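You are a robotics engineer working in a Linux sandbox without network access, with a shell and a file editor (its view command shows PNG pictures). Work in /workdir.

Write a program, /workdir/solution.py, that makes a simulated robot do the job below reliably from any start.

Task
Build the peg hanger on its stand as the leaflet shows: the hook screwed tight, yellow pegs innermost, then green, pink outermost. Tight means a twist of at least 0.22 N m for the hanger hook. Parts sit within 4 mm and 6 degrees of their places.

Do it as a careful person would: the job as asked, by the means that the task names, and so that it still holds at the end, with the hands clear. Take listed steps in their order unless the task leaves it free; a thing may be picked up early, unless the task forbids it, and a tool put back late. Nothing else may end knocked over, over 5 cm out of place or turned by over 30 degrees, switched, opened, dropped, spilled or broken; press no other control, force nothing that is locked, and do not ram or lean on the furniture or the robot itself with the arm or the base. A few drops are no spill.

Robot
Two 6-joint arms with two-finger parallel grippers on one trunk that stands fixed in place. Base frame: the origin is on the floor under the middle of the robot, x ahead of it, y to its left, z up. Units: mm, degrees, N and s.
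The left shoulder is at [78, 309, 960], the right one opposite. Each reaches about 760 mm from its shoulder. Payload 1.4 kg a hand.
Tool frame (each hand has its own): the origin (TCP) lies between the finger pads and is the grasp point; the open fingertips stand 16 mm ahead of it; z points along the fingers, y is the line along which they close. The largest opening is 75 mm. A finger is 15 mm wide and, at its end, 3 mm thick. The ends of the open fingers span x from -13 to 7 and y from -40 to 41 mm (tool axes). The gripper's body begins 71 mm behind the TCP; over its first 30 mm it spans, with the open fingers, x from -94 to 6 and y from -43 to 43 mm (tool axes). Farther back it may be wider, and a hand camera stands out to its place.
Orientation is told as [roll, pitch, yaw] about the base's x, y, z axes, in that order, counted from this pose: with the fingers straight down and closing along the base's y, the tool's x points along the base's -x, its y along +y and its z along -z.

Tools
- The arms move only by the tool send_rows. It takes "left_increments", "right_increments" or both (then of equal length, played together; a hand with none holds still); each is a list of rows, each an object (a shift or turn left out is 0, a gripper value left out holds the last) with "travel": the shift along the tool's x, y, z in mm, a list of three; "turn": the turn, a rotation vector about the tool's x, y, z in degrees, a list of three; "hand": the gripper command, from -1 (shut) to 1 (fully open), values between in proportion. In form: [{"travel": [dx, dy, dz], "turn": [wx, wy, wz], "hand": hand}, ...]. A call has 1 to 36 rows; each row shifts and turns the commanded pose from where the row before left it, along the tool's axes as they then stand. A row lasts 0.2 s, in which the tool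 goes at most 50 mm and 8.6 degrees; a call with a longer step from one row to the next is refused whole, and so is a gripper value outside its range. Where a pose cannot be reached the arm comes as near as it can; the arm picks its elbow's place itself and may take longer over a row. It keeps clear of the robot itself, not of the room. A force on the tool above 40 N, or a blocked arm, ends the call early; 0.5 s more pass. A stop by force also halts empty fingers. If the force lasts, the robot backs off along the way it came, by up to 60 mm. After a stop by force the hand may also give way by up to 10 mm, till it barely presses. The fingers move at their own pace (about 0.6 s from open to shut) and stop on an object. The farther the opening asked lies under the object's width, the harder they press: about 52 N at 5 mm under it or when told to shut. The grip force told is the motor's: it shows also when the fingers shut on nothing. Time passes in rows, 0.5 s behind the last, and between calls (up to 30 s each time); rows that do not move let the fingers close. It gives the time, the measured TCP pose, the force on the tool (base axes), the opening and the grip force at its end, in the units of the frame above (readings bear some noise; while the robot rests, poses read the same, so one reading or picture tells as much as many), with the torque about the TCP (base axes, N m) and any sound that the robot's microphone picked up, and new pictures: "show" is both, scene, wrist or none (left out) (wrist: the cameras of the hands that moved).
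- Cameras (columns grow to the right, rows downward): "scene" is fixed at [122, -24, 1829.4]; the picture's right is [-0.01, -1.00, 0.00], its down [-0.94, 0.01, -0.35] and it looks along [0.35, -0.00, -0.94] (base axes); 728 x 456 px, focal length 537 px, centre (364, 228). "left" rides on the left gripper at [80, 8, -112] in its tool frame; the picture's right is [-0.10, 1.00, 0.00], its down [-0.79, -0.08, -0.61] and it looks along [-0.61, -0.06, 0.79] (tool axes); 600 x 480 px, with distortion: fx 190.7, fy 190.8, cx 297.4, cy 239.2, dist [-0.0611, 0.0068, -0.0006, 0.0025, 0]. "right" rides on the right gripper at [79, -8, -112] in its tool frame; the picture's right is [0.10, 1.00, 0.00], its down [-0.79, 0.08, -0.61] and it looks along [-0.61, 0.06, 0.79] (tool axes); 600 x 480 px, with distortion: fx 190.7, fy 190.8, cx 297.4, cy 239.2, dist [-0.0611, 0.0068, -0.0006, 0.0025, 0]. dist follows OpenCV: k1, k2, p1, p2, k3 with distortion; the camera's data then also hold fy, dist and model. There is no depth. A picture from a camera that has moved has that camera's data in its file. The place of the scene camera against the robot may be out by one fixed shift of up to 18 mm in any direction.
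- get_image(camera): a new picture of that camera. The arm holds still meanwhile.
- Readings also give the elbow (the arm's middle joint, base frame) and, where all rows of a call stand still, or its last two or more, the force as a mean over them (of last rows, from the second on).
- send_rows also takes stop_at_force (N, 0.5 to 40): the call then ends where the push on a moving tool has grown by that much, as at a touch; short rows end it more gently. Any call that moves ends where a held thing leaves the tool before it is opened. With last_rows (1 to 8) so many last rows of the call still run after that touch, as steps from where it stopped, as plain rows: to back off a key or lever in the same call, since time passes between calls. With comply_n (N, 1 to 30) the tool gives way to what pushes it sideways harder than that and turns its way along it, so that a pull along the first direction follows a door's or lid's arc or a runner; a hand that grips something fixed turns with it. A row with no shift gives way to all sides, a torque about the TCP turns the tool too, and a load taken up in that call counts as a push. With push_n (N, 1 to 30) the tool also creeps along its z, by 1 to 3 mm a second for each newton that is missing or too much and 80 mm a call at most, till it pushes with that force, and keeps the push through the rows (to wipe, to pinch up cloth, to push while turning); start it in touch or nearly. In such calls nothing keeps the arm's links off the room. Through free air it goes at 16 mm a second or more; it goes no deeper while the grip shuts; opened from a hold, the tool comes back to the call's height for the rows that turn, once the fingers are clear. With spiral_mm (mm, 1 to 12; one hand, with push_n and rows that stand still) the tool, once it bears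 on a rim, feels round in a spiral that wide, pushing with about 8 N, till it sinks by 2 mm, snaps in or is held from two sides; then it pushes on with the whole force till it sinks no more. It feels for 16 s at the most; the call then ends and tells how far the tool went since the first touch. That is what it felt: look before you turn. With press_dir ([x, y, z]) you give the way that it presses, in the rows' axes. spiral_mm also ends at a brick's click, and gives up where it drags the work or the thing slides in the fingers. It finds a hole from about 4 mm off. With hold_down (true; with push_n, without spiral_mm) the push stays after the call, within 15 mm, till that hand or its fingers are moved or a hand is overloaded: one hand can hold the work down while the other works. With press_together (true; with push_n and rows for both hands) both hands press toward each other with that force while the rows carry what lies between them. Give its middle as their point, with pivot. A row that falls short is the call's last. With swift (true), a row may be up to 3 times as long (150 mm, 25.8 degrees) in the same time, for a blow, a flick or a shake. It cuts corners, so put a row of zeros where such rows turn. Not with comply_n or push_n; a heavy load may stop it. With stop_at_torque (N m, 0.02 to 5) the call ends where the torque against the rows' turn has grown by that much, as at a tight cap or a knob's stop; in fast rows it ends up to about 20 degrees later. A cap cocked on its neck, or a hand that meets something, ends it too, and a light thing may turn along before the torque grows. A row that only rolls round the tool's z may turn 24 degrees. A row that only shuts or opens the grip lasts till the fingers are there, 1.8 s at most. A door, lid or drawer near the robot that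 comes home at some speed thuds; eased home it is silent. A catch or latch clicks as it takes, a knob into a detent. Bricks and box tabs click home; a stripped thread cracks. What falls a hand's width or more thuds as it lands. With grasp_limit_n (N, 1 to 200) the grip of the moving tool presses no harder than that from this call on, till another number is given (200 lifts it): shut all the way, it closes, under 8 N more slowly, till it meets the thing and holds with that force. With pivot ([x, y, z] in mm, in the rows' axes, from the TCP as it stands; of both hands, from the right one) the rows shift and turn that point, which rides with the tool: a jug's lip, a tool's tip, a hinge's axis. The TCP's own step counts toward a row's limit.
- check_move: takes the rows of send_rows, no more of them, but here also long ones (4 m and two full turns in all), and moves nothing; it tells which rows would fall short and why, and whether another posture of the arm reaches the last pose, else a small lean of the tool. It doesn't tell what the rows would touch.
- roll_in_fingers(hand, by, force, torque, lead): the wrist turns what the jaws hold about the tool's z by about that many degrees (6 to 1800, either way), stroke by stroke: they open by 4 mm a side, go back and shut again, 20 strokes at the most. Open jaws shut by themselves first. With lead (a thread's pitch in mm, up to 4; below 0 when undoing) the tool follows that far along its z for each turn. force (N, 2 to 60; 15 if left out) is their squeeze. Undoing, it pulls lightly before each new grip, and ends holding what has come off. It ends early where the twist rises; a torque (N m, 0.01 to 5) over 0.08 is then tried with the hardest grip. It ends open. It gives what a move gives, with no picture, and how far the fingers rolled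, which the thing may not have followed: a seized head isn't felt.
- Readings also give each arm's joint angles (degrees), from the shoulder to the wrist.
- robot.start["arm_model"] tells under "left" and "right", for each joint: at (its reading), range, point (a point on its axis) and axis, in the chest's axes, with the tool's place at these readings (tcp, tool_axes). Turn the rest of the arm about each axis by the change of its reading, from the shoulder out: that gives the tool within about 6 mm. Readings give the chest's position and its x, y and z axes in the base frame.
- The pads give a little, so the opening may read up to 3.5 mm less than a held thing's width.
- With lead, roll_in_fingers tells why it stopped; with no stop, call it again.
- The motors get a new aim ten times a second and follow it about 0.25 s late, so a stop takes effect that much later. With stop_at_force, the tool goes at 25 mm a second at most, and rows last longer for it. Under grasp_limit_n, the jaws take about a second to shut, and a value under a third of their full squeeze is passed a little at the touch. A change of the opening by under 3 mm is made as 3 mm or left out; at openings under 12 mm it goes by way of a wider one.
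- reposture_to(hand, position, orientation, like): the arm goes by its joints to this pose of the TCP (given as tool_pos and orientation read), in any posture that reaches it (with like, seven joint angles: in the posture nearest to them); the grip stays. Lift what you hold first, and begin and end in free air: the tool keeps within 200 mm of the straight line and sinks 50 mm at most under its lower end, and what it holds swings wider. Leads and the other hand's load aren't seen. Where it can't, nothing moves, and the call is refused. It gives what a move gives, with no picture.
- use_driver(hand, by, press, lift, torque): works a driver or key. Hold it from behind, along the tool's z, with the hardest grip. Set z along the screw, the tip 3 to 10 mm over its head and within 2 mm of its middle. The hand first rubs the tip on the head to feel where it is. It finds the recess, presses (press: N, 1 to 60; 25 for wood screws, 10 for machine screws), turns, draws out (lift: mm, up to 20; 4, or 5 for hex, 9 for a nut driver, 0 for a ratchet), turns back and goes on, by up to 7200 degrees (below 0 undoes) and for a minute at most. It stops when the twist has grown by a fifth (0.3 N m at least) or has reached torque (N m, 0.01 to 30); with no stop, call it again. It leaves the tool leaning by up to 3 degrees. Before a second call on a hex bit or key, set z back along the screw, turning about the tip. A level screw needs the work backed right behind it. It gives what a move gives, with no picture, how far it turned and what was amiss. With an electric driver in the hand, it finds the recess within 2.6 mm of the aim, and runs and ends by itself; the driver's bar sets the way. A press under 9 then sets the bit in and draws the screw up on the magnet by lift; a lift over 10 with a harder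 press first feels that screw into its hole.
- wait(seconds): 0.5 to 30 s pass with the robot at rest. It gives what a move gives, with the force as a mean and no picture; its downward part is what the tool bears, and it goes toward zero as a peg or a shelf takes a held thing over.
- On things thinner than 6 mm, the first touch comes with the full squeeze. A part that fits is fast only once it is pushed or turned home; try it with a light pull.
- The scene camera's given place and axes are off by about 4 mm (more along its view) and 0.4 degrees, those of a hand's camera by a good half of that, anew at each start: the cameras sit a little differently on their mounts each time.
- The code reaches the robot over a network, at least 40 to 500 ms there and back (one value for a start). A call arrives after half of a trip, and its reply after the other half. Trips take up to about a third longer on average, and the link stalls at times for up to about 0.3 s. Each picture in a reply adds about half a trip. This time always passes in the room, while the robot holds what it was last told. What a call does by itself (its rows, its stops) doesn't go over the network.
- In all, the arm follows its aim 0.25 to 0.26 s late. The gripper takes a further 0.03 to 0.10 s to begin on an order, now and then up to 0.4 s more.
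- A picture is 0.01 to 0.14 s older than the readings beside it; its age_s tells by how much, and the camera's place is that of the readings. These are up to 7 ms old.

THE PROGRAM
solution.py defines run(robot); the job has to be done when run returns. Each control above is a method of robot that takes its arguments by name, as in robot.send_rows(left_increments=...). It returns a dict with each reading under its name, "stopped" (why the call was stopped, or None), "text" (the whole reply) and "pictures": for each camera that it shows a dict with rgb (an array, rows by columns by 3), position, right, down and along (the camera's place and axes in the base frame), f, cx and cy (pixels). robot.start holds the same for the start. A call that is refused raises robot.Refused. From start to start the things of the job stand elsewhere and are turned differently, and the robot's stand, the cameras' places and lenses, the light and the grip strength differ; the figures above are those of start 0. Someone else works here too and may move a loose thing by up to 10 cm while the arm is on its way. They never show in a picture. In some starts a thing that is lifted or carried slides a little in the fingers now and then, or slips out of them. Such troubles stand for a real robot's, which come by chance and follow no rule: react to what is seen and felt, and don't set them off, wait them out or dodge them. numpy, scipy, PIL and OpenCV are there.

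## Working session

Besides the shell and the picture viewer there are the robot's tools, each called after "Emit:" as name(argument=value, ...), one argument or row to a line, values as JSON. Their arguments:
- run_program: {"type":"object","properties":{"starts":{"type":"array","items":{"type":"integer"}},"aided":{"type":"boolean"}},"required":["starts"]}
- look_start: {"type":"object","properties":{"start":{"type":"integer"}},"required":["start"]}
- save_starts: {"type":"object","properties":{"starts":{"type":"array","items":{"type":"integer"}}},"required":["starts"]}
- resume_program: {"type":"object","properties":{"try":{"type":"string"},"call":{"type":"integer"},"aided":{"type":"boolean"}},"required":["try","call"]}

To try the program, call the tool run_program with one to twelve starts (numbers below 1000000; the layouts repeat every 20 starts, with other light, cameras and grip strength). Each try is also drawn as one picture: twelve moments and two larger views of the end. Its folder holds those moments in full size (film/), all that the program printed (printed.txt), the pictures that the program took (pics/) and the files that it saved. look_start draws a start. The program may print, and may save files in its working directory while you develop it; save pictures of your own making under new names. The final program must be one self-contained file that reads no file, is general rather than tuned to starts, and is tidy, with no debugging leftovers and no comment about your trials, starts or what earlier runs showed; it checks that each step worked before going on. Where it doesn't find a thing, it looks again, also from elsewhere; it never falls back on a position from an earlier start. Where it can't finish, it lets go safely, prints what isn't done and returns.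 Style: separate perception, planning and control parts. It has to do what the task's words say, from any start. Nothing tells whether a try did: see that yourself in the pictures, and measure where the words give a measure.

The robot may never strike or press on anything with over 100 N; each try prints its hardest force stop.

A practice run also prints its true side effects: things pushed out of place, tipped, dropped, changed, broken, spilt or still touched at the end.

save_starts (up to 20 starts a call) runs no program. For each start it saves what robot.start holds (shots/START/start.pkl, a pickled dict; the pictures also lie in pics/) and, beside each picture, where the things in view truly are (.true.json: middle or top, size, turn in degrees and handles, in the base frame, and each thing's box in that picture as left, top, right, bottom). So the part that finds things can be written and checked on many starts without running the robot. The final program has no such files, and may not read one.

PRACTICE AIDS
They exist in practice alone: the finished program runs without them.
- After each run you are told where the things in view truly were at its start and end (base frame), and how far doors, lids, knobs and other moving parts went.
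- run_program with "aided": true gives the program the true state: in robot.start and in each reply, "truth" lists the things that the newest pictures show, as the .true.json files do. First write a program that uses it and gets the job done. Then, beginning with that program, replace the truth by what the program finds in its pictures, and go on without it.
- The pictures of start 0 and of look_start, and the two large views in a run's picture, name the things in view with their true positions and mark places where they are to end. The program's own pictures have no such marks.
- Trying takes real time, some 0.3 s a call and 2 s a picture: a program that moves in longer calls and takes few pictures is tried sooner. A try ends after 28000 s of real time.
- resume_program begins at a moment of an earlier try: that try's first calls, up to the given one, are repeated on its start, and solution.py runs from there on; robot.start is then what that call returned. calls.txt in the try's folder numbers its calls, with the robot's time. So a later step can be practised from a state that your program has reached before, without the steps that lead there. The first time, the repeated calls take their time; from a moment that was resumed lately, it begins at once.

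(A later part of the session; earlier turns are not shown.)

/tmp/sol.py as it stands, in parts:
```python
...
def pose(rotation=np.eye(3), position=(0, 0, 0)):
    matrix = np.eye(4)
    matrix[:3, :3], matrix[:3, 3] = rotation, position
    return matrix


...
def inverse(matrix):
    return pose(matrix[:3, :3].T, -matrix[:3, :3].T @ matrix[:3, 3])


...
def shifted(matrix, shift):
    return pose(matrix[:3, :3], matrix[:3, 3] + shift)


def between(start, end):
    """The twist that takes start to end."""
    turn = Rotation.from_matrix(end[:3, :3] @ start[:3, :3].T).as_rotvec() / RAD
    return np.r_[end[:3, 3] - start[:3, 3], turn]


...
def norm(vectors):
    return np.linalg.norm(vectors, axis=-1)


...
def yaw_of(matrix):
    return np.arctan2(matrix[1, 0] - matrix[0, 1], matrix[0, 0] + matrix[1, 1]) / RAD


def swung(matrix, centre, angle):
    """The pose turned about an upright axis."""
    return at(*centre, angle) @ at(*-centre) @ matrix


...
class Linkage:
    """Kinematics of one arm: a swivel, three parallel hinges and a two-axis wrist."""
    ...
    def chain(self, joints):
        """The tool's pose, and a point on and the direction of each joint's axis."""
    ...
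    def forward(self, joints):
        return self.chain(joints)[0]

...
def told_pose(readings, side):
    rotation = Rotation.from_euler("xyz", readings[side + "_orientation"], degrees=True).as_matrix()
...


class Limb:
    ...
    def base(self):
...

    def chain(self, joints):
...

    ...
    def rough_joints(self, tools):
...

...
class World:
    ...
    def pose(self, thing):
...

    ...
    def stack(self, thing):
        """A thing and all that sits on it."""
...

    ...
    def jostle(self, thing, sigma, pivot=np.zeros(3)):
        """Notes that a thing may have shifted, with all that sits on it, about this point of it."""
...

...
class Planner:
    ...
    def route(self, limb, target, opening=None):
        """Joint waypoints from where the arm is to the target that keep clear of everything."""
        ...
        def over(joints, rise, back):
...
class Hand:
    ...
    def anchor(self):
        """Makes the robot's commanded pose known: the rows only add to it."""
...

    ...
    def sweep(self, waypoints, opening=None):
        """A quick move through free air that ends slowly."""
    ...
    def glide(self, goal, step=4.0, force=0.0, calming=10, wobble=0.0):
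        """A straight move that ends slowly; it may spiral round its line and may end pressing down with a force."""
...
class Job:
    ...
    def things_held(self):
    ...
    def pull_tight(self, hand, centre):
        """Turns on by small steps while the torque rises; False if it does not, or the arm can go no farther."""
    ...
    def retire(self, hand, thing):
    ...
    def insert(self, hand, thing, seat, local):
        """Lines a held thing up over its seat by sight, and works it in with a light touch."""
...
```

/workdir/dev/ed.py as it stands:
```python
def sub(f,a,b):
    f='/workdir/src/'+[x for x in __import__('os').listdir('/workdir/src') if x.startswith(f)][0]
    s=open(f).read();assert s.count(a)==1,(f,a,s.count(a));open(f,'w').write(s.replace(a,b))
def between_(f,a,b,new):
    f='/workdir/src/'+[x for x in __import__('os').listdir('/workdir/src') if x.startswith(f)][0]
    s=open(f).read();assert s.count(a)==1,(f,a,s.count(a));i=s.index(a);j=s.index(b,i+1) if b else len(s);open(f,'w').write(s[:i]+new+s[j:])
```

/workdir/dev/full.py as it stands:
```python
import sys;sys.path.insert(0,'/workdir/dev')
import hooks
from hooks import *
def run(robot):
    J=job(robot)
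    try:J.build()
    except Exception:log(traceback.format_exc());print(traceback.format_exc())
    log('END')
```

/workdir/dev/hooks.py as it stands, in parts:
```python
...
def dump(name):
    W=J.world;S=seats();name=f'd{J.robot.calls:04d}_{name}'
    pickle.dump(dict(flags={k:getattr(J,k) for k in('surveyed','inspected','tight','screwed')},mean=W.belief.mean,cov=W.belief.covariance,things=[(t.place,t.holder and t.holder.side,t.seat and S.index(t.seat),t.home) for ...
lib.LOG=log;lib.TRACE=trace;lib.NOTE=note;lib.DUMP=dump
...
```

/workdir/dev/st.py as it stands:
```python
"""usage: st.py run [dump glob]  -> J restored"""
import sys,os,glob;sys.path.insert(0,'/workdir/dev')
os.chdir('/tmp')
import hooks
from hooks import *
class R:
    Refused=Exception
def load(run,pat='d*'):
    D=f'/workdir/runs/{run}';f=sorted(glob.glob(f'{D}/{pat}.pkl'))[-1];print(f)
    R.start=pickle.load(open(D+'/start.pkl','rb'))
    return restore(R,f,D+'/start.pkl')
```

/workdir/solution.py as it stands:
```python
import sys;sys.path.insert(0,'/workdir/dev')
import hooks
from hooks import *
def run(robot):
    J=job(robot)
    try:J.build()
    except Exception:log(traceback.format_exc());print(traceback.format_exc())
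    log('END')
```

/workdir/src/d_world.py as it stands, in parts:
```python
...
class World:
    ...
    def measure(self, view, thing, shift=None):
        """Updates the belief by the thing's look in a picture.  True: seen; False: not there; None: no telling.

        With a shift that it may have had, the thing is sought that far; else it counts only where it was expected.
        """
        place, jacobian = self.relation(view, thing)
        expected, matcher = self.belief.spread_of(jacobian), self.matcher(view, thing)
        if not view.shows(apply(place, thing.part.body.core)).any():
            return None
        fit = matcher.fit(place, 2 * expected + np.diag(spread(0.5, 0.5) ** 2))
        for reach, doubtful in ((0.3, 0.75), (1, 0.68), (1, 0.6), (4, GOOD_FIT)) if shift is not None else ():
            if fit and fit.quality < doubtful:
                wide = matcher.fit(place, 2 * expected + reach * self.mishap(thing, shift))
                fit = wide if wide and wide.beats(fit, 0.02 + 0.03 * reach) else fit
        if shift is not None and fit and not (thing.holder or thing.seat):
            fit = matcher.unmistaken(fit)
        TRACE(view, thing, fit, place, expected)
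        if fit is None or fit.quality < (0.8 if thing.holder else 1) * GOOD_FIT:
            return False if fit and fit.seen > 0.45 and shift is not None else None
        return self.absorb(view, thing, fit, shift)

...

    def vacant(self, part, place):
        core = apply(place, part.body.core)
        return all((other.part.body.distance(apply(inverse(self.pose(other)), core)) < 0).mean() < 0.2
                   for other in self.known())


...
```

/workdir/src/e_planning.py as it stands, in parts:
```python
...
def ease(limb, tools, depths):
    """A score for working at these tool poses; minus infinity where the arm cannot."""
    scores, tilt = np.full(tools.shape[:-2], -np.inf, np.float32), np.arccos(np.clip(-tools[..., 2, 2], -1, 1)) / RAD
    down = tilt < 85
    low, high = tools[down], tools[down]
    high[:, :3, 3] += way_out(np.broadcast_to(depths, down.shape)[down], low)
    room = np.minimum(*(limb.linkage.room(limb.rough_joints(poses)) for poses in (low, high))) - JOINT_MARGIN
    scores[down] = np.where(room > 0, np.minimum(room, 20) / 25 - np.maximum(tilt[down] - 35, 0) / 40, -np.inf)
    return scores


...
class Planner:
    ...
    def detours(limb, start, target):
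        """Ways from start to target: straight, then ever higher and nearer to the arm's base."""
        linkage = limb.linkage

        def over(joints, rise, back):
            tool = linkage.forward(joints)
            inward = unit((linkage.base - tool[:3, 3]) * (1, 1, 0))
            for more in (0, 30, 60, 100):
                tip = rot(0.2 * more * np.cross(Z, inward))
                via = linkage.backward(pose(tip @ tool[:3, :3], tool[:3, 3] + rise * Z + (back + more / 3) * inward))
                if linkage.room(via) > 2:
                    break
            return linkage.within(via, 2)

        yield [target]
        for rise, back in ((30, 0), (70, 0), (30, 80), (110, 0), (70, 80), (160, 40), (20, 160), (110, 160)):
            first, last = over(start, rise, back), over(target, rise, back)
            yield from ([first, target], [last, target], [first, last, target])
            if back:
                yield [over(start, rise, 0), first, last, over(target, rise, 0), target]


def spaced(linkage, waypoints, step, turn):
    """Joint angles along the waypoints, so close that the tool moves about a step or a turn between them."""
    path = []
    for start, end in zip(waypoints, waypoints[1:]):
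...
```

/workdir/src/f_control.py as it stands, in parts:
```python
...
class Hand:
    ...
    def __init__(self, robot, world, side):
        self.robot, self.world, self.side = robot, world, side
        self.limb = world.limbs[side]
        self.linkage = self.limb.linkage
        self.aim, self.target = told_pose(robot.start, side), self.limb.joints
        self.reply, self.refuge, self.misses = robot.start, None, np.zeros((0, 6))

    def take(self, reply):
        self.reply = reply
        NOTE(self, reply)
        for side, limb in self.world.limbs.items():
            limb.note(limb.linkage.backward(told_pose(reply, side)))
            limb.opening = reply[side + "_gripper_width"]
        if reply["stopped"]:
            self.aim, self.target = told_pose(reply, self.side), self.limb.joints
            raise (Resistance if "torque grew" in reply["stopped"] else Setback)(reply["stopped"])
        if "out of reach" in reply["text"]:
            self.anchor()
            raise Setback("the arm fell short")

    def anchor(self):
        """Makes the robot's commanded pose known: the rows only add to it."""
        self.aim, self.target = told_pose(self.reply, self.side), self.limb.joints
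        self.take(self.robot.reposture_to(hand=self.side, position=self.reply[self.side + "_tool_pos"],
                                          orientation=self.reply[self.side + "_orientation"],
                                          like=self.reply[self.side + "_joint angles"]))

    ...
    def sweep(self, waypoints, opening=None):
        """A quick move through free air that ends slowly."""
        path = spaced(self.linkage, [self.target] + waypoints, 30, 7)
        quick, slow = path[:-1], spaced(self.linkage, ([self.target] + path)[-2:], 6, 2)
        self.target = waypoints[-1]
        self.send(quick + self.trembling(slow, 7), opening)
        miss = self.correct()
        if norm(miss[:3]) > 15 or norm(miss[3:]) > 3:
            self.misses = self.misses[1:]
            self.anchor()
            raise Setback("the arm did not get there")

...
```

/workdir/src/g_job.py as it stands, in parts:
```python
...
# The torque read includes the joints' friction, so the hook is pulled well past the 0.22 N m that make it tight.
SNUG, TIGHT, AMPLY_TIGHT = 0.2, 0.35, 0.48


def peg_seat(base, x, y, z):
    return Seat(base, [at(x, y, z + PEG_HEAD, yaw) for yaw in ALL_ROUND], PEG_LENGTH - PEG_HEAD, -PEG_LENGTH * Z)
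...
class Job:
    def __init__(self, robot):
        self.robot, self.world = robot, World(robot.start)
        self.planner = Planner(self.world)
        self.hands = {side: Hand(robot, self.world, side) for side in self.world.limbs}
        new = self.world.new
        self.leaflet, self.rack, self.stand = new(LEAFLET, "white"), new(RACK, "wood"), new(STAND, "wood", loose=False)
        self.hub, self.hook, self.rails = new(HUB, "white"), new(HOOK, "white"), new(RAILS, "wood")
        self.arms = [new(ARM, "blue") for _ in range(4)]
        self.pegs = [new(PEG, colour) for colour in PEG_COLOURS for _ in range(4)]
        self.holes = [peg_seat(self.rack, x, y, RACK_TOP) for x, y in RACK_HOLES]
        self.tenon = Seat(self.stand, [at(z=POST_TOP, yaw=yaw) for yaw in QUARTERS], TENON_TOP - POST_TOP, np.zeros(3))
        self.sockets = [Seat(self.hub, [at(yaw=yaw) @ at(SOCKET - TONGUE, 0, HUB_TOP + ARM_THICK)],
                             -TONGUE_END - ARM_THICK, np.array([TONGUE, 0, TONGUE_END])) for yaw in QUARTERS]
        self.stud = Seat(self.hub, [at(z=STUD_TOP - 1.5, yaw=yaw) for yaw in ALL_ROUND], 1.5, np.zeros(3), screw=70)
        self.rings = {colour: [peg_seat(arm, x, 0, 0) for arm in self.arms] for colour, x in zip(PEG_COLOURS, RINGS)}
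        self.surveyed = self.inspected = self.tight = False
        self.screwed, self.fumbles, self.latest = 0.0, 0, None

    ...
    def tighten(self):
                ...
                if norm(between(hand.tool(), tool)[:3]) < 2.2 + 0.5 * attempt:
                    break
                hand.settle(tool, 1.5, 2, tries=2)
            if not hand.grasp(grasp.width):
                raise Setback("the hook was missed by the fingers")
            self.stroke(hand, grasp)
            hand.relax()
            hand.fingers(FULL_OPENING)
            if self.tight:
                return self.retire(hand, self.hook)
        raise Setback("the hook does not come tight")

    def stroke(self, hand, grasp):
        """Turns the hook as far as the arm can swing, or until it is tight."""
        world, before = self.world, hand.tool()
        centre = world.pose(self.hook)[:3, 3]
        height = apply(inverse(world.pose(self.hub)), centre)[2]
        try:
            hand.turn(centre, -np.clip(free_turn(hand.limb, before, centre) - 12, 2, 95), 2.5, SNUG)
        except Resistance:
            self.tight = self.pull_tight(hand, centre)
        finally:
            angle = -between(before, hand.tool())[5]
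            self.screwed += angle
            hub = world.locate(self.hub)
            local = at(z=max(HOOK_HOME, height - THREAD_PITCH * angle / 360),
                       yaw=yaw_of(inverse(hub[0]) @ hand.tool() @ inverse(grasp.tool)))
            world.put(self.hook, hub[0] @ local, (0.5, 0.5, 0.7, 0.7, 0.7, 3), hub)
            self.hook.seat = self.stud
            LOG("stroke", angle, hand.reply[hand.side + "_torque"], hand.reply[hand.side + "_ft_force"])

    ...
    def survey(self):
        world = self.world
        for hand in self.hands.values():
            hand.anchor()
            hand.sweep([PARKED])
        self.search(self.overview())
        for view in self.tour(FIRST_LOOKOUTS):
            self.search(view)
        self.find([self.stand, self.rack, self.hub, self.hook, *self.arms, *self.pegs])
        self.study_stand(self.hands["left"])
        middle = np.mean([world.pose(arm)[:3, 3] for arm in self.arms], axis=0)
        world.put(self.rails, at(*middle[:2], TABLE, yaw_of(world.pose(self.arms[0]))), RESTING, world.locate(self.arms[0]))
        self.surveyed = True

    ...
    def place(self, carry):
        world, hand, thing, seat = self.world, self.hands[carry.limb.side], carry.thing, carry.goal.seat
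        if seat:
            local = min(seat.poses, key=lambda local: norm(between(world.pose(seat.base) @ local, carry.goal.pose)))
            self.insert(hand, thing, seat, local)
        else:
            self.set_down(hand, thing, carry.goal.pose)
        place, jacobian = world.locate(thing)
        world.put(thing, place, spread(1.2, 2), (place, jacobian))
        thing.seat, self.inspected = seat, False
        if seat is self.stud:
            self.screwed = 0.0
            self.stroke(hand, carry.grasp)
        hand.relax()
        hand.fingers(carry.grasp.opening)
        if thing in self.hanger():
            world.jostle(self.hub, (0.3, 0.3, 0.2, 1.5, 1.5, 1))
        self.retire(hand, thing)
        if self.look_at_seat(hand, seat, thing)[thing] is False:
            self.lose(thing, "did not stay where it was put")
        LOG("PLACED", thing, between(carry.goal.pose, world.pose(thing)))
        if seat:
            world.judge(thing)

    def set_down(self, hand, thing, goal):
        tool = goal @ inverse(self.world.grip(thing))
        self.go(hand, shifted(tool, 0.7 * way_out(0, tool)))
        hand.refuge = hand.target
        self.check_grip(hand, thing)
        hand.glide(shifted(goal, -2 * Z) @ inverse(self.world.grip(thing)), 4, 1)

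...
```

View /workdir/runs/026_start48/film.png

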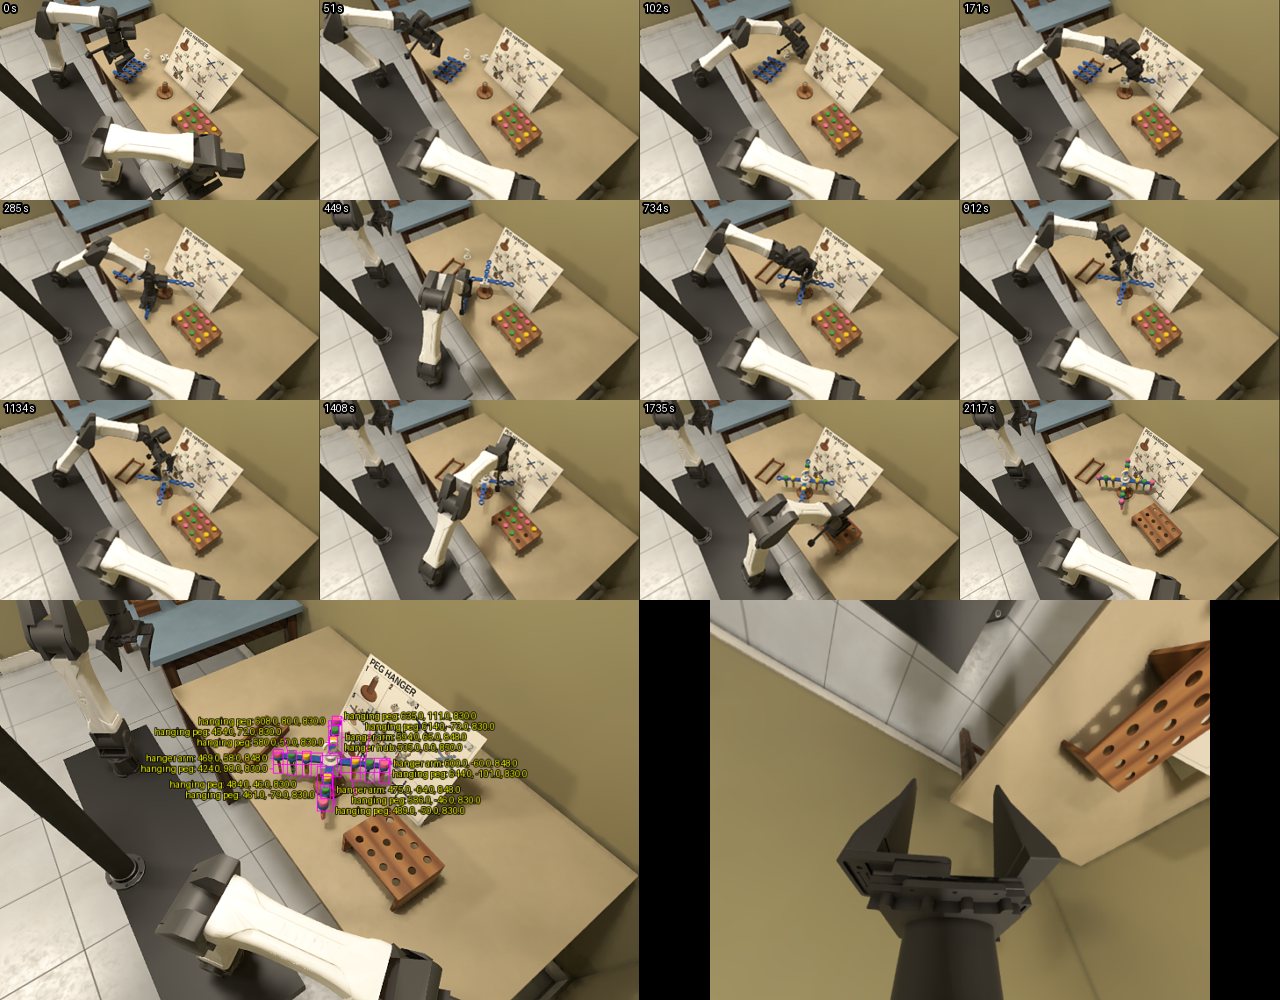

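```bash
cd /workdir && python3 - <<'E'
import glob,re,numpy as np
for f in sorted(glob.glob('runs/02[3-6]_start*/log.txt')):
    out=[];cur=None;n=0
    for l in open(f):
        if 'PLAN' in l: cur=' '.join(l.split()[2:4])
        m=re.match(r'\[(\d+)\] grip \[(.*)\]',l)
        if m:
            v=np.array(m[2].split(),float);n+=1
            if np.linalg.norm(v[:3])>4.5 or np.linalg.norm(v[3:])>6: out.append(f'{n}:{cur[-4:]} {np.linalg.norm(v[:3]):.0f}mm {np.linalg.norm(v[3:]):.0f}d')
        if 'left the tool' in l and 'TEXT' in l: out.append(f'OUT {cur} {l[:7]}')
    print(f[5:16],n,'; '.join(out))
E
grep -n -B8 -A3 'left the tool' runs/025_start41/log.txt | cut -c1-260 | head -30
```

```text
023_start20 2 
024_start20 5 
025_start40 19 15: peg 2mm 8d
025_start41 1 OUT white hub [112] T
025_start42 8 
025_start43 8 
025_start44 16 15: arm 4mm 9d
025_start45 20 10: peg 2mm 8d; 18: peg 2mm 8d
026_start46 19 
026_start47 19 7:hook 7mm 4d
026_start48 20 
026_start49 21 
026_start50 20 
026_start51 19 
026_start52 20 12: peg 1mm 6d; 13: peg 1mm 7d; 15: peg 2mm 14d
026_start57 6 5: arm 8mm 3d
66-   see #12 | hub 0.77/1.0 3.0 X4 | hook 0.78/1.0 1.1 X1
67-[102] pick [ 0.67  0.27  2.23 -0.14 -0.09  0.03] [-4.92 -0.68 -2.87 -0.09  0.45 -0.15]
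68-[105]   miss left [-1.29  0.32 -0.27 -0.11 -0.12  0.23] [ 0.58 -0.05  1.75] [ 5.5  75.43 39.28 22.54 93.06  7.37]
69-   see #13 | hub 0.76/1.0 1.4 X3 | hook 0.79/1.0 0.9 X2
70-[105] pick [-1.03 -0.2  -0.35  0.01 -0.02  0.31] [-5.24 -0.59 -2.73 -0.01  0.5   0.  ]
71-[107] shut 51.70 52
72-   see #14 | hub 0.90/0.8 0.6 X0
73-[110] grip [ 2.28  0.26  0.2   0.03  0.35 -0.01]
74:[112] TEXT left ['stopped in row 5 (left hand): the held thing left the tool; the commanded pose is now the measured one']
75:[112] SETBACK stopped in row 5 (left hand): the held thing left the tool; the commanded pose is now the measured one
76-[112] DUMP d0042_put_the_hub_on_the_stand_3 call 42 real 59 cpu 10
77-[112] FIND ['white hub']
78-[121]   miss left [-0.21 -0.86  1.5   0.08 -0.06  0.  ] [0.   0.01 0.02] [-55.   5.  95.  80.  90.   0.]
```

```bash
cd /workdir && cp -r src src_026 && cd dev && python3 - <<'E'
from ed import *
# 1 re-anchor after a stop
sub('f_','self.reply, self.refuge, self.misses = robot.start, None, np.zeros((0, 6))','self.reply, self.refuge, self.misses, self.adrift = robot.start, None, np.zeros((0, 6)), True')
sub('f_','''            self.aim, self.target = told_pose(reply, self.side), self.limb.joints
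            raise (Res''','''            self.aim, self.target, self.adrift = told_pose(reply, self.side), self.limb.joints, True
            raise (Res''')
sub('f_','''        """Makes the robot's commanded pose known: the rows only add to it."""
        self.aim, self.target = told_pose(self.reply, self.side), self.limb.joints
''','''        """Makes the robot's commanded pose known: the rows only add to it, and a stop sets it adrift."""
        self.aim, self.target, self.adrift = told_pose(self.reply, self.side), self.limb.joints, False
''')
sub('f_','''        """A quick move through free air that ends slowly."""
''','''        """A quick move through free air that ends slowly."""
        if self.adrift:
            self.anchor()
''')
sub('f_','''            self.misses = self.misses[1:]
            self.anchor()
''','''            self.misses, self.adrift = self.misses[1:], True
''')
sub('g_','''            hand.anchor()
            hand.sweep([PARKED])''','''            hand.sweep([PARKED])''')
# 2 straight elbow
sub('e_','''    room = np.minimum(*(limb.linkage.room(limb.rough_joints(poses)) for poses in (low, high))) - JOINT_MARGIN
    scores[down] = np.where(room > 0, np.minimum(room, 20) / 25 - np.maximum(tilt[down] - 35, 0) / 40, -np.inf)
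''','''    joints = np.array([limb.rough_joints(low), limb.rough_joints(high)])
    room = limb.linkage.room(joints).min(0) - JOINT_MARGIN
    stretch = np.maximum(Linkage.STRAIGHT_ELBOW + 12 - joints[..., 2].min(0), 0)
    scores[down] = np.where(room > 0, np.minimum(room, 20) / 25 - np.maximum(tilt[down] - 35, 0) / 40 - stretch / 5, -np.inf)
''')
# 3 detours
sub('e_','"""Ways from start to target: straight, then ever higher and nearer to the arm\'s base."""','"""Ways from start to target: straight, then ever higher and nearer to the arm\'s base, then with sidesteps."""')
sub('e_','''        def over(joints, rise, back):
            tool = linkage.forward(joints)
''','''        def over(joints, rise, back, aside=0):
            tool = shifted(linkage.forward(joints), aside)
''')
sub('e_','''                yield [over(start, rise, 0), first, last, over(target, rise, 0), target]
''','''                yield [over(start, rise, 0), first, last, over(target, rise, 0), target]
        for _ in range(80):
            (leave, arrive), rise, back = RANDOM.normal(size=(2, 3)) * (35, 35, 0), RANDOM.uniform(30, 160), RANDOM.uniform(0, 100)
            yield [over(start, 0, 0, leave), over(start, rise, back, leave), over(target, rise, back, arrive),
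                   over(target, 15, 0, arrive), target]
''')
# 4 dim pegs
sub('d_','''            return False if fit and fit.seen > 0.45 and shift is not None else None
''','''            missing = fit and fit.seen > 0.45 and (fit.quality < 0.35 or not thing.seat)
            return False if missing and shift is not None else None
''')
# 5 straightening
sub('g_','''SNUG, TIGHT, AMPLY_TIGHT = 0.2, 0.35, 0.48
''','''SNUG, TIGHT, AMPLY_TIGHT = 0.2, 0.35, 0.48
# How far the hub can turn either way on its tenon.
HUB_PLAY = 2.6
''')
sub('g_','self.screwed, self.fumbles, self.latest = 0.0, 0, None','self.screwed, self.fumbles, self.latest, self.square = 0.0, 0, None, None')
sub('g_','''            if self.tight:
                return self.retire(hand, self.hook)
''','''            if self.tight:
                self.square = world.pose(self.hub) @ at(yaw=HUB_PLAY)
                return self.retire(hand, self.hook)
''')
sub('g_','''            self.insert(hand, thing, seat, local)
        else:''','''            self.insert(hand, thing, seat, local)
            if seat.base in self.arms:
                self.straighten(hand, thing)
        else:''')
sub('g_','''    def set_down(self, hand, thing, goal):''','''    def straighten(self, hand, peg):
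        """With a peg in its ring for a handle, turns the hanger to the middle of its play on the stand."""
        world = self.world
        askew = np.mean([yaw_of(inverse(self.square @ arm.seat.poses[0]) @ world.pose(arm)) for arm in self.arms])
        LOG("askew", askew)
        if abs(askew) > 0.6:
            spot, centre = world.pose(peg), world.pose(self.hub)[:3, 3]
            before, shift = hand.tool(), between(spot, swung(spot, centre, -np.clip(askew, -3, 3)))[:3]
            hand.glide(shifted(hand.limb.chain(hand.target)[0], shift), 2, calming=6)
            world.swing(self.hub, -askew * np.clip(between(before, hand.tool())[:3] @ shift / (shift @ shift), 0, 1))

    def set_down(self, hand, thing, goal):''')
sub('d_','''    def vacant(self, part, place):''','''    def swing(self, thing, angle):
        """Notes that a thing was turned about its upright axis, with all that sits on it."""
        centre = self.pose(thing)[:3, 3]
        for rider in self.stack(thing):
            self.belief.mean[rider.block] += between(self.pose(rider), swung(self.pose(rider), centre, angle))
        self.jostle(thing, (0, 0, 0, 0, 0, 0.4 * angle))

    def vacant(self, part, place):''')
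E
sed -i "s/('surveyed','inspected','tight','screwed')/('surveyed','inspected','tight','screwed','square')/" hooks.py
cd .. && export PYTHONPATH=$PYTHONPATH:/workdir/dev && python3 - <<'E'
from st import *
J=load('026_start57');W=J.world
print([ (str(t)) for t in J.things_held()])
t=J.things_held()[0];h=J.hands[t.holder.side]
t0=time.time();r=J.planner.route(h.limb,PARKED);print(r and len(r),time.time()-t0)
E
grep -n SETBACK /workdir/runs/026_start57/log.txt | head -4; ls /workdir/runs/026_start57/d0* | sed -n '7,12p'
```

```text
/workdir/runs/026_start57/d0168_put_the_arms_into_the_hub_9.pkl
['blue arm']
5 5.320732355117798
60:[94] SETBACK the arm does not reach that far
228:[426] SETBACK no clear way
231:[426] SETBACK no clear way
234:[426] SETBACK no clear way
/workdir/runs/026_start57/d0131_put_the_arms_into_the_hub_4.pkl
/workdir/runs/026_start57/d0158_put_the_arms_into_the_hub_5.pkl
/workdir/runs/026_start57/d0168_put_the_arms_into_the_hub_10.pkl
/workdir/runs/026_start57/d0168_put_the_arms_into_the_hub_11.pkl
/workdir/runs/026_start57/d0168_put_the_arms_into_the_hub_12.pkl
/workdir/runs/026_start57/d0168_put_the_arms_into_the_hub_13.pkl
```

```bash
cd /workdir/dev && python3 - <<'E'
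from ed import *
sub('g_','''                self.square = world.pose(self.hub) @ at(yaw=HUB_PLAY)
                return self.retire''','''                return self.retire''')
sub('g_','''            self.tight = self.pull_tight(hand, centre)
''','''            self.tight, self.square = self.pull_tight(hand, centre), world.pose(self.hub) @ at(yaw=HUB_PLAY)
''')
sub('g_','for arm in self.arms])\n        LOG("askew"','for arm in self.arms if arm.seat])\n        LOG("askew"')
E
cd .. && cp dev/full.py solution.py
```

```text
(no output)
```

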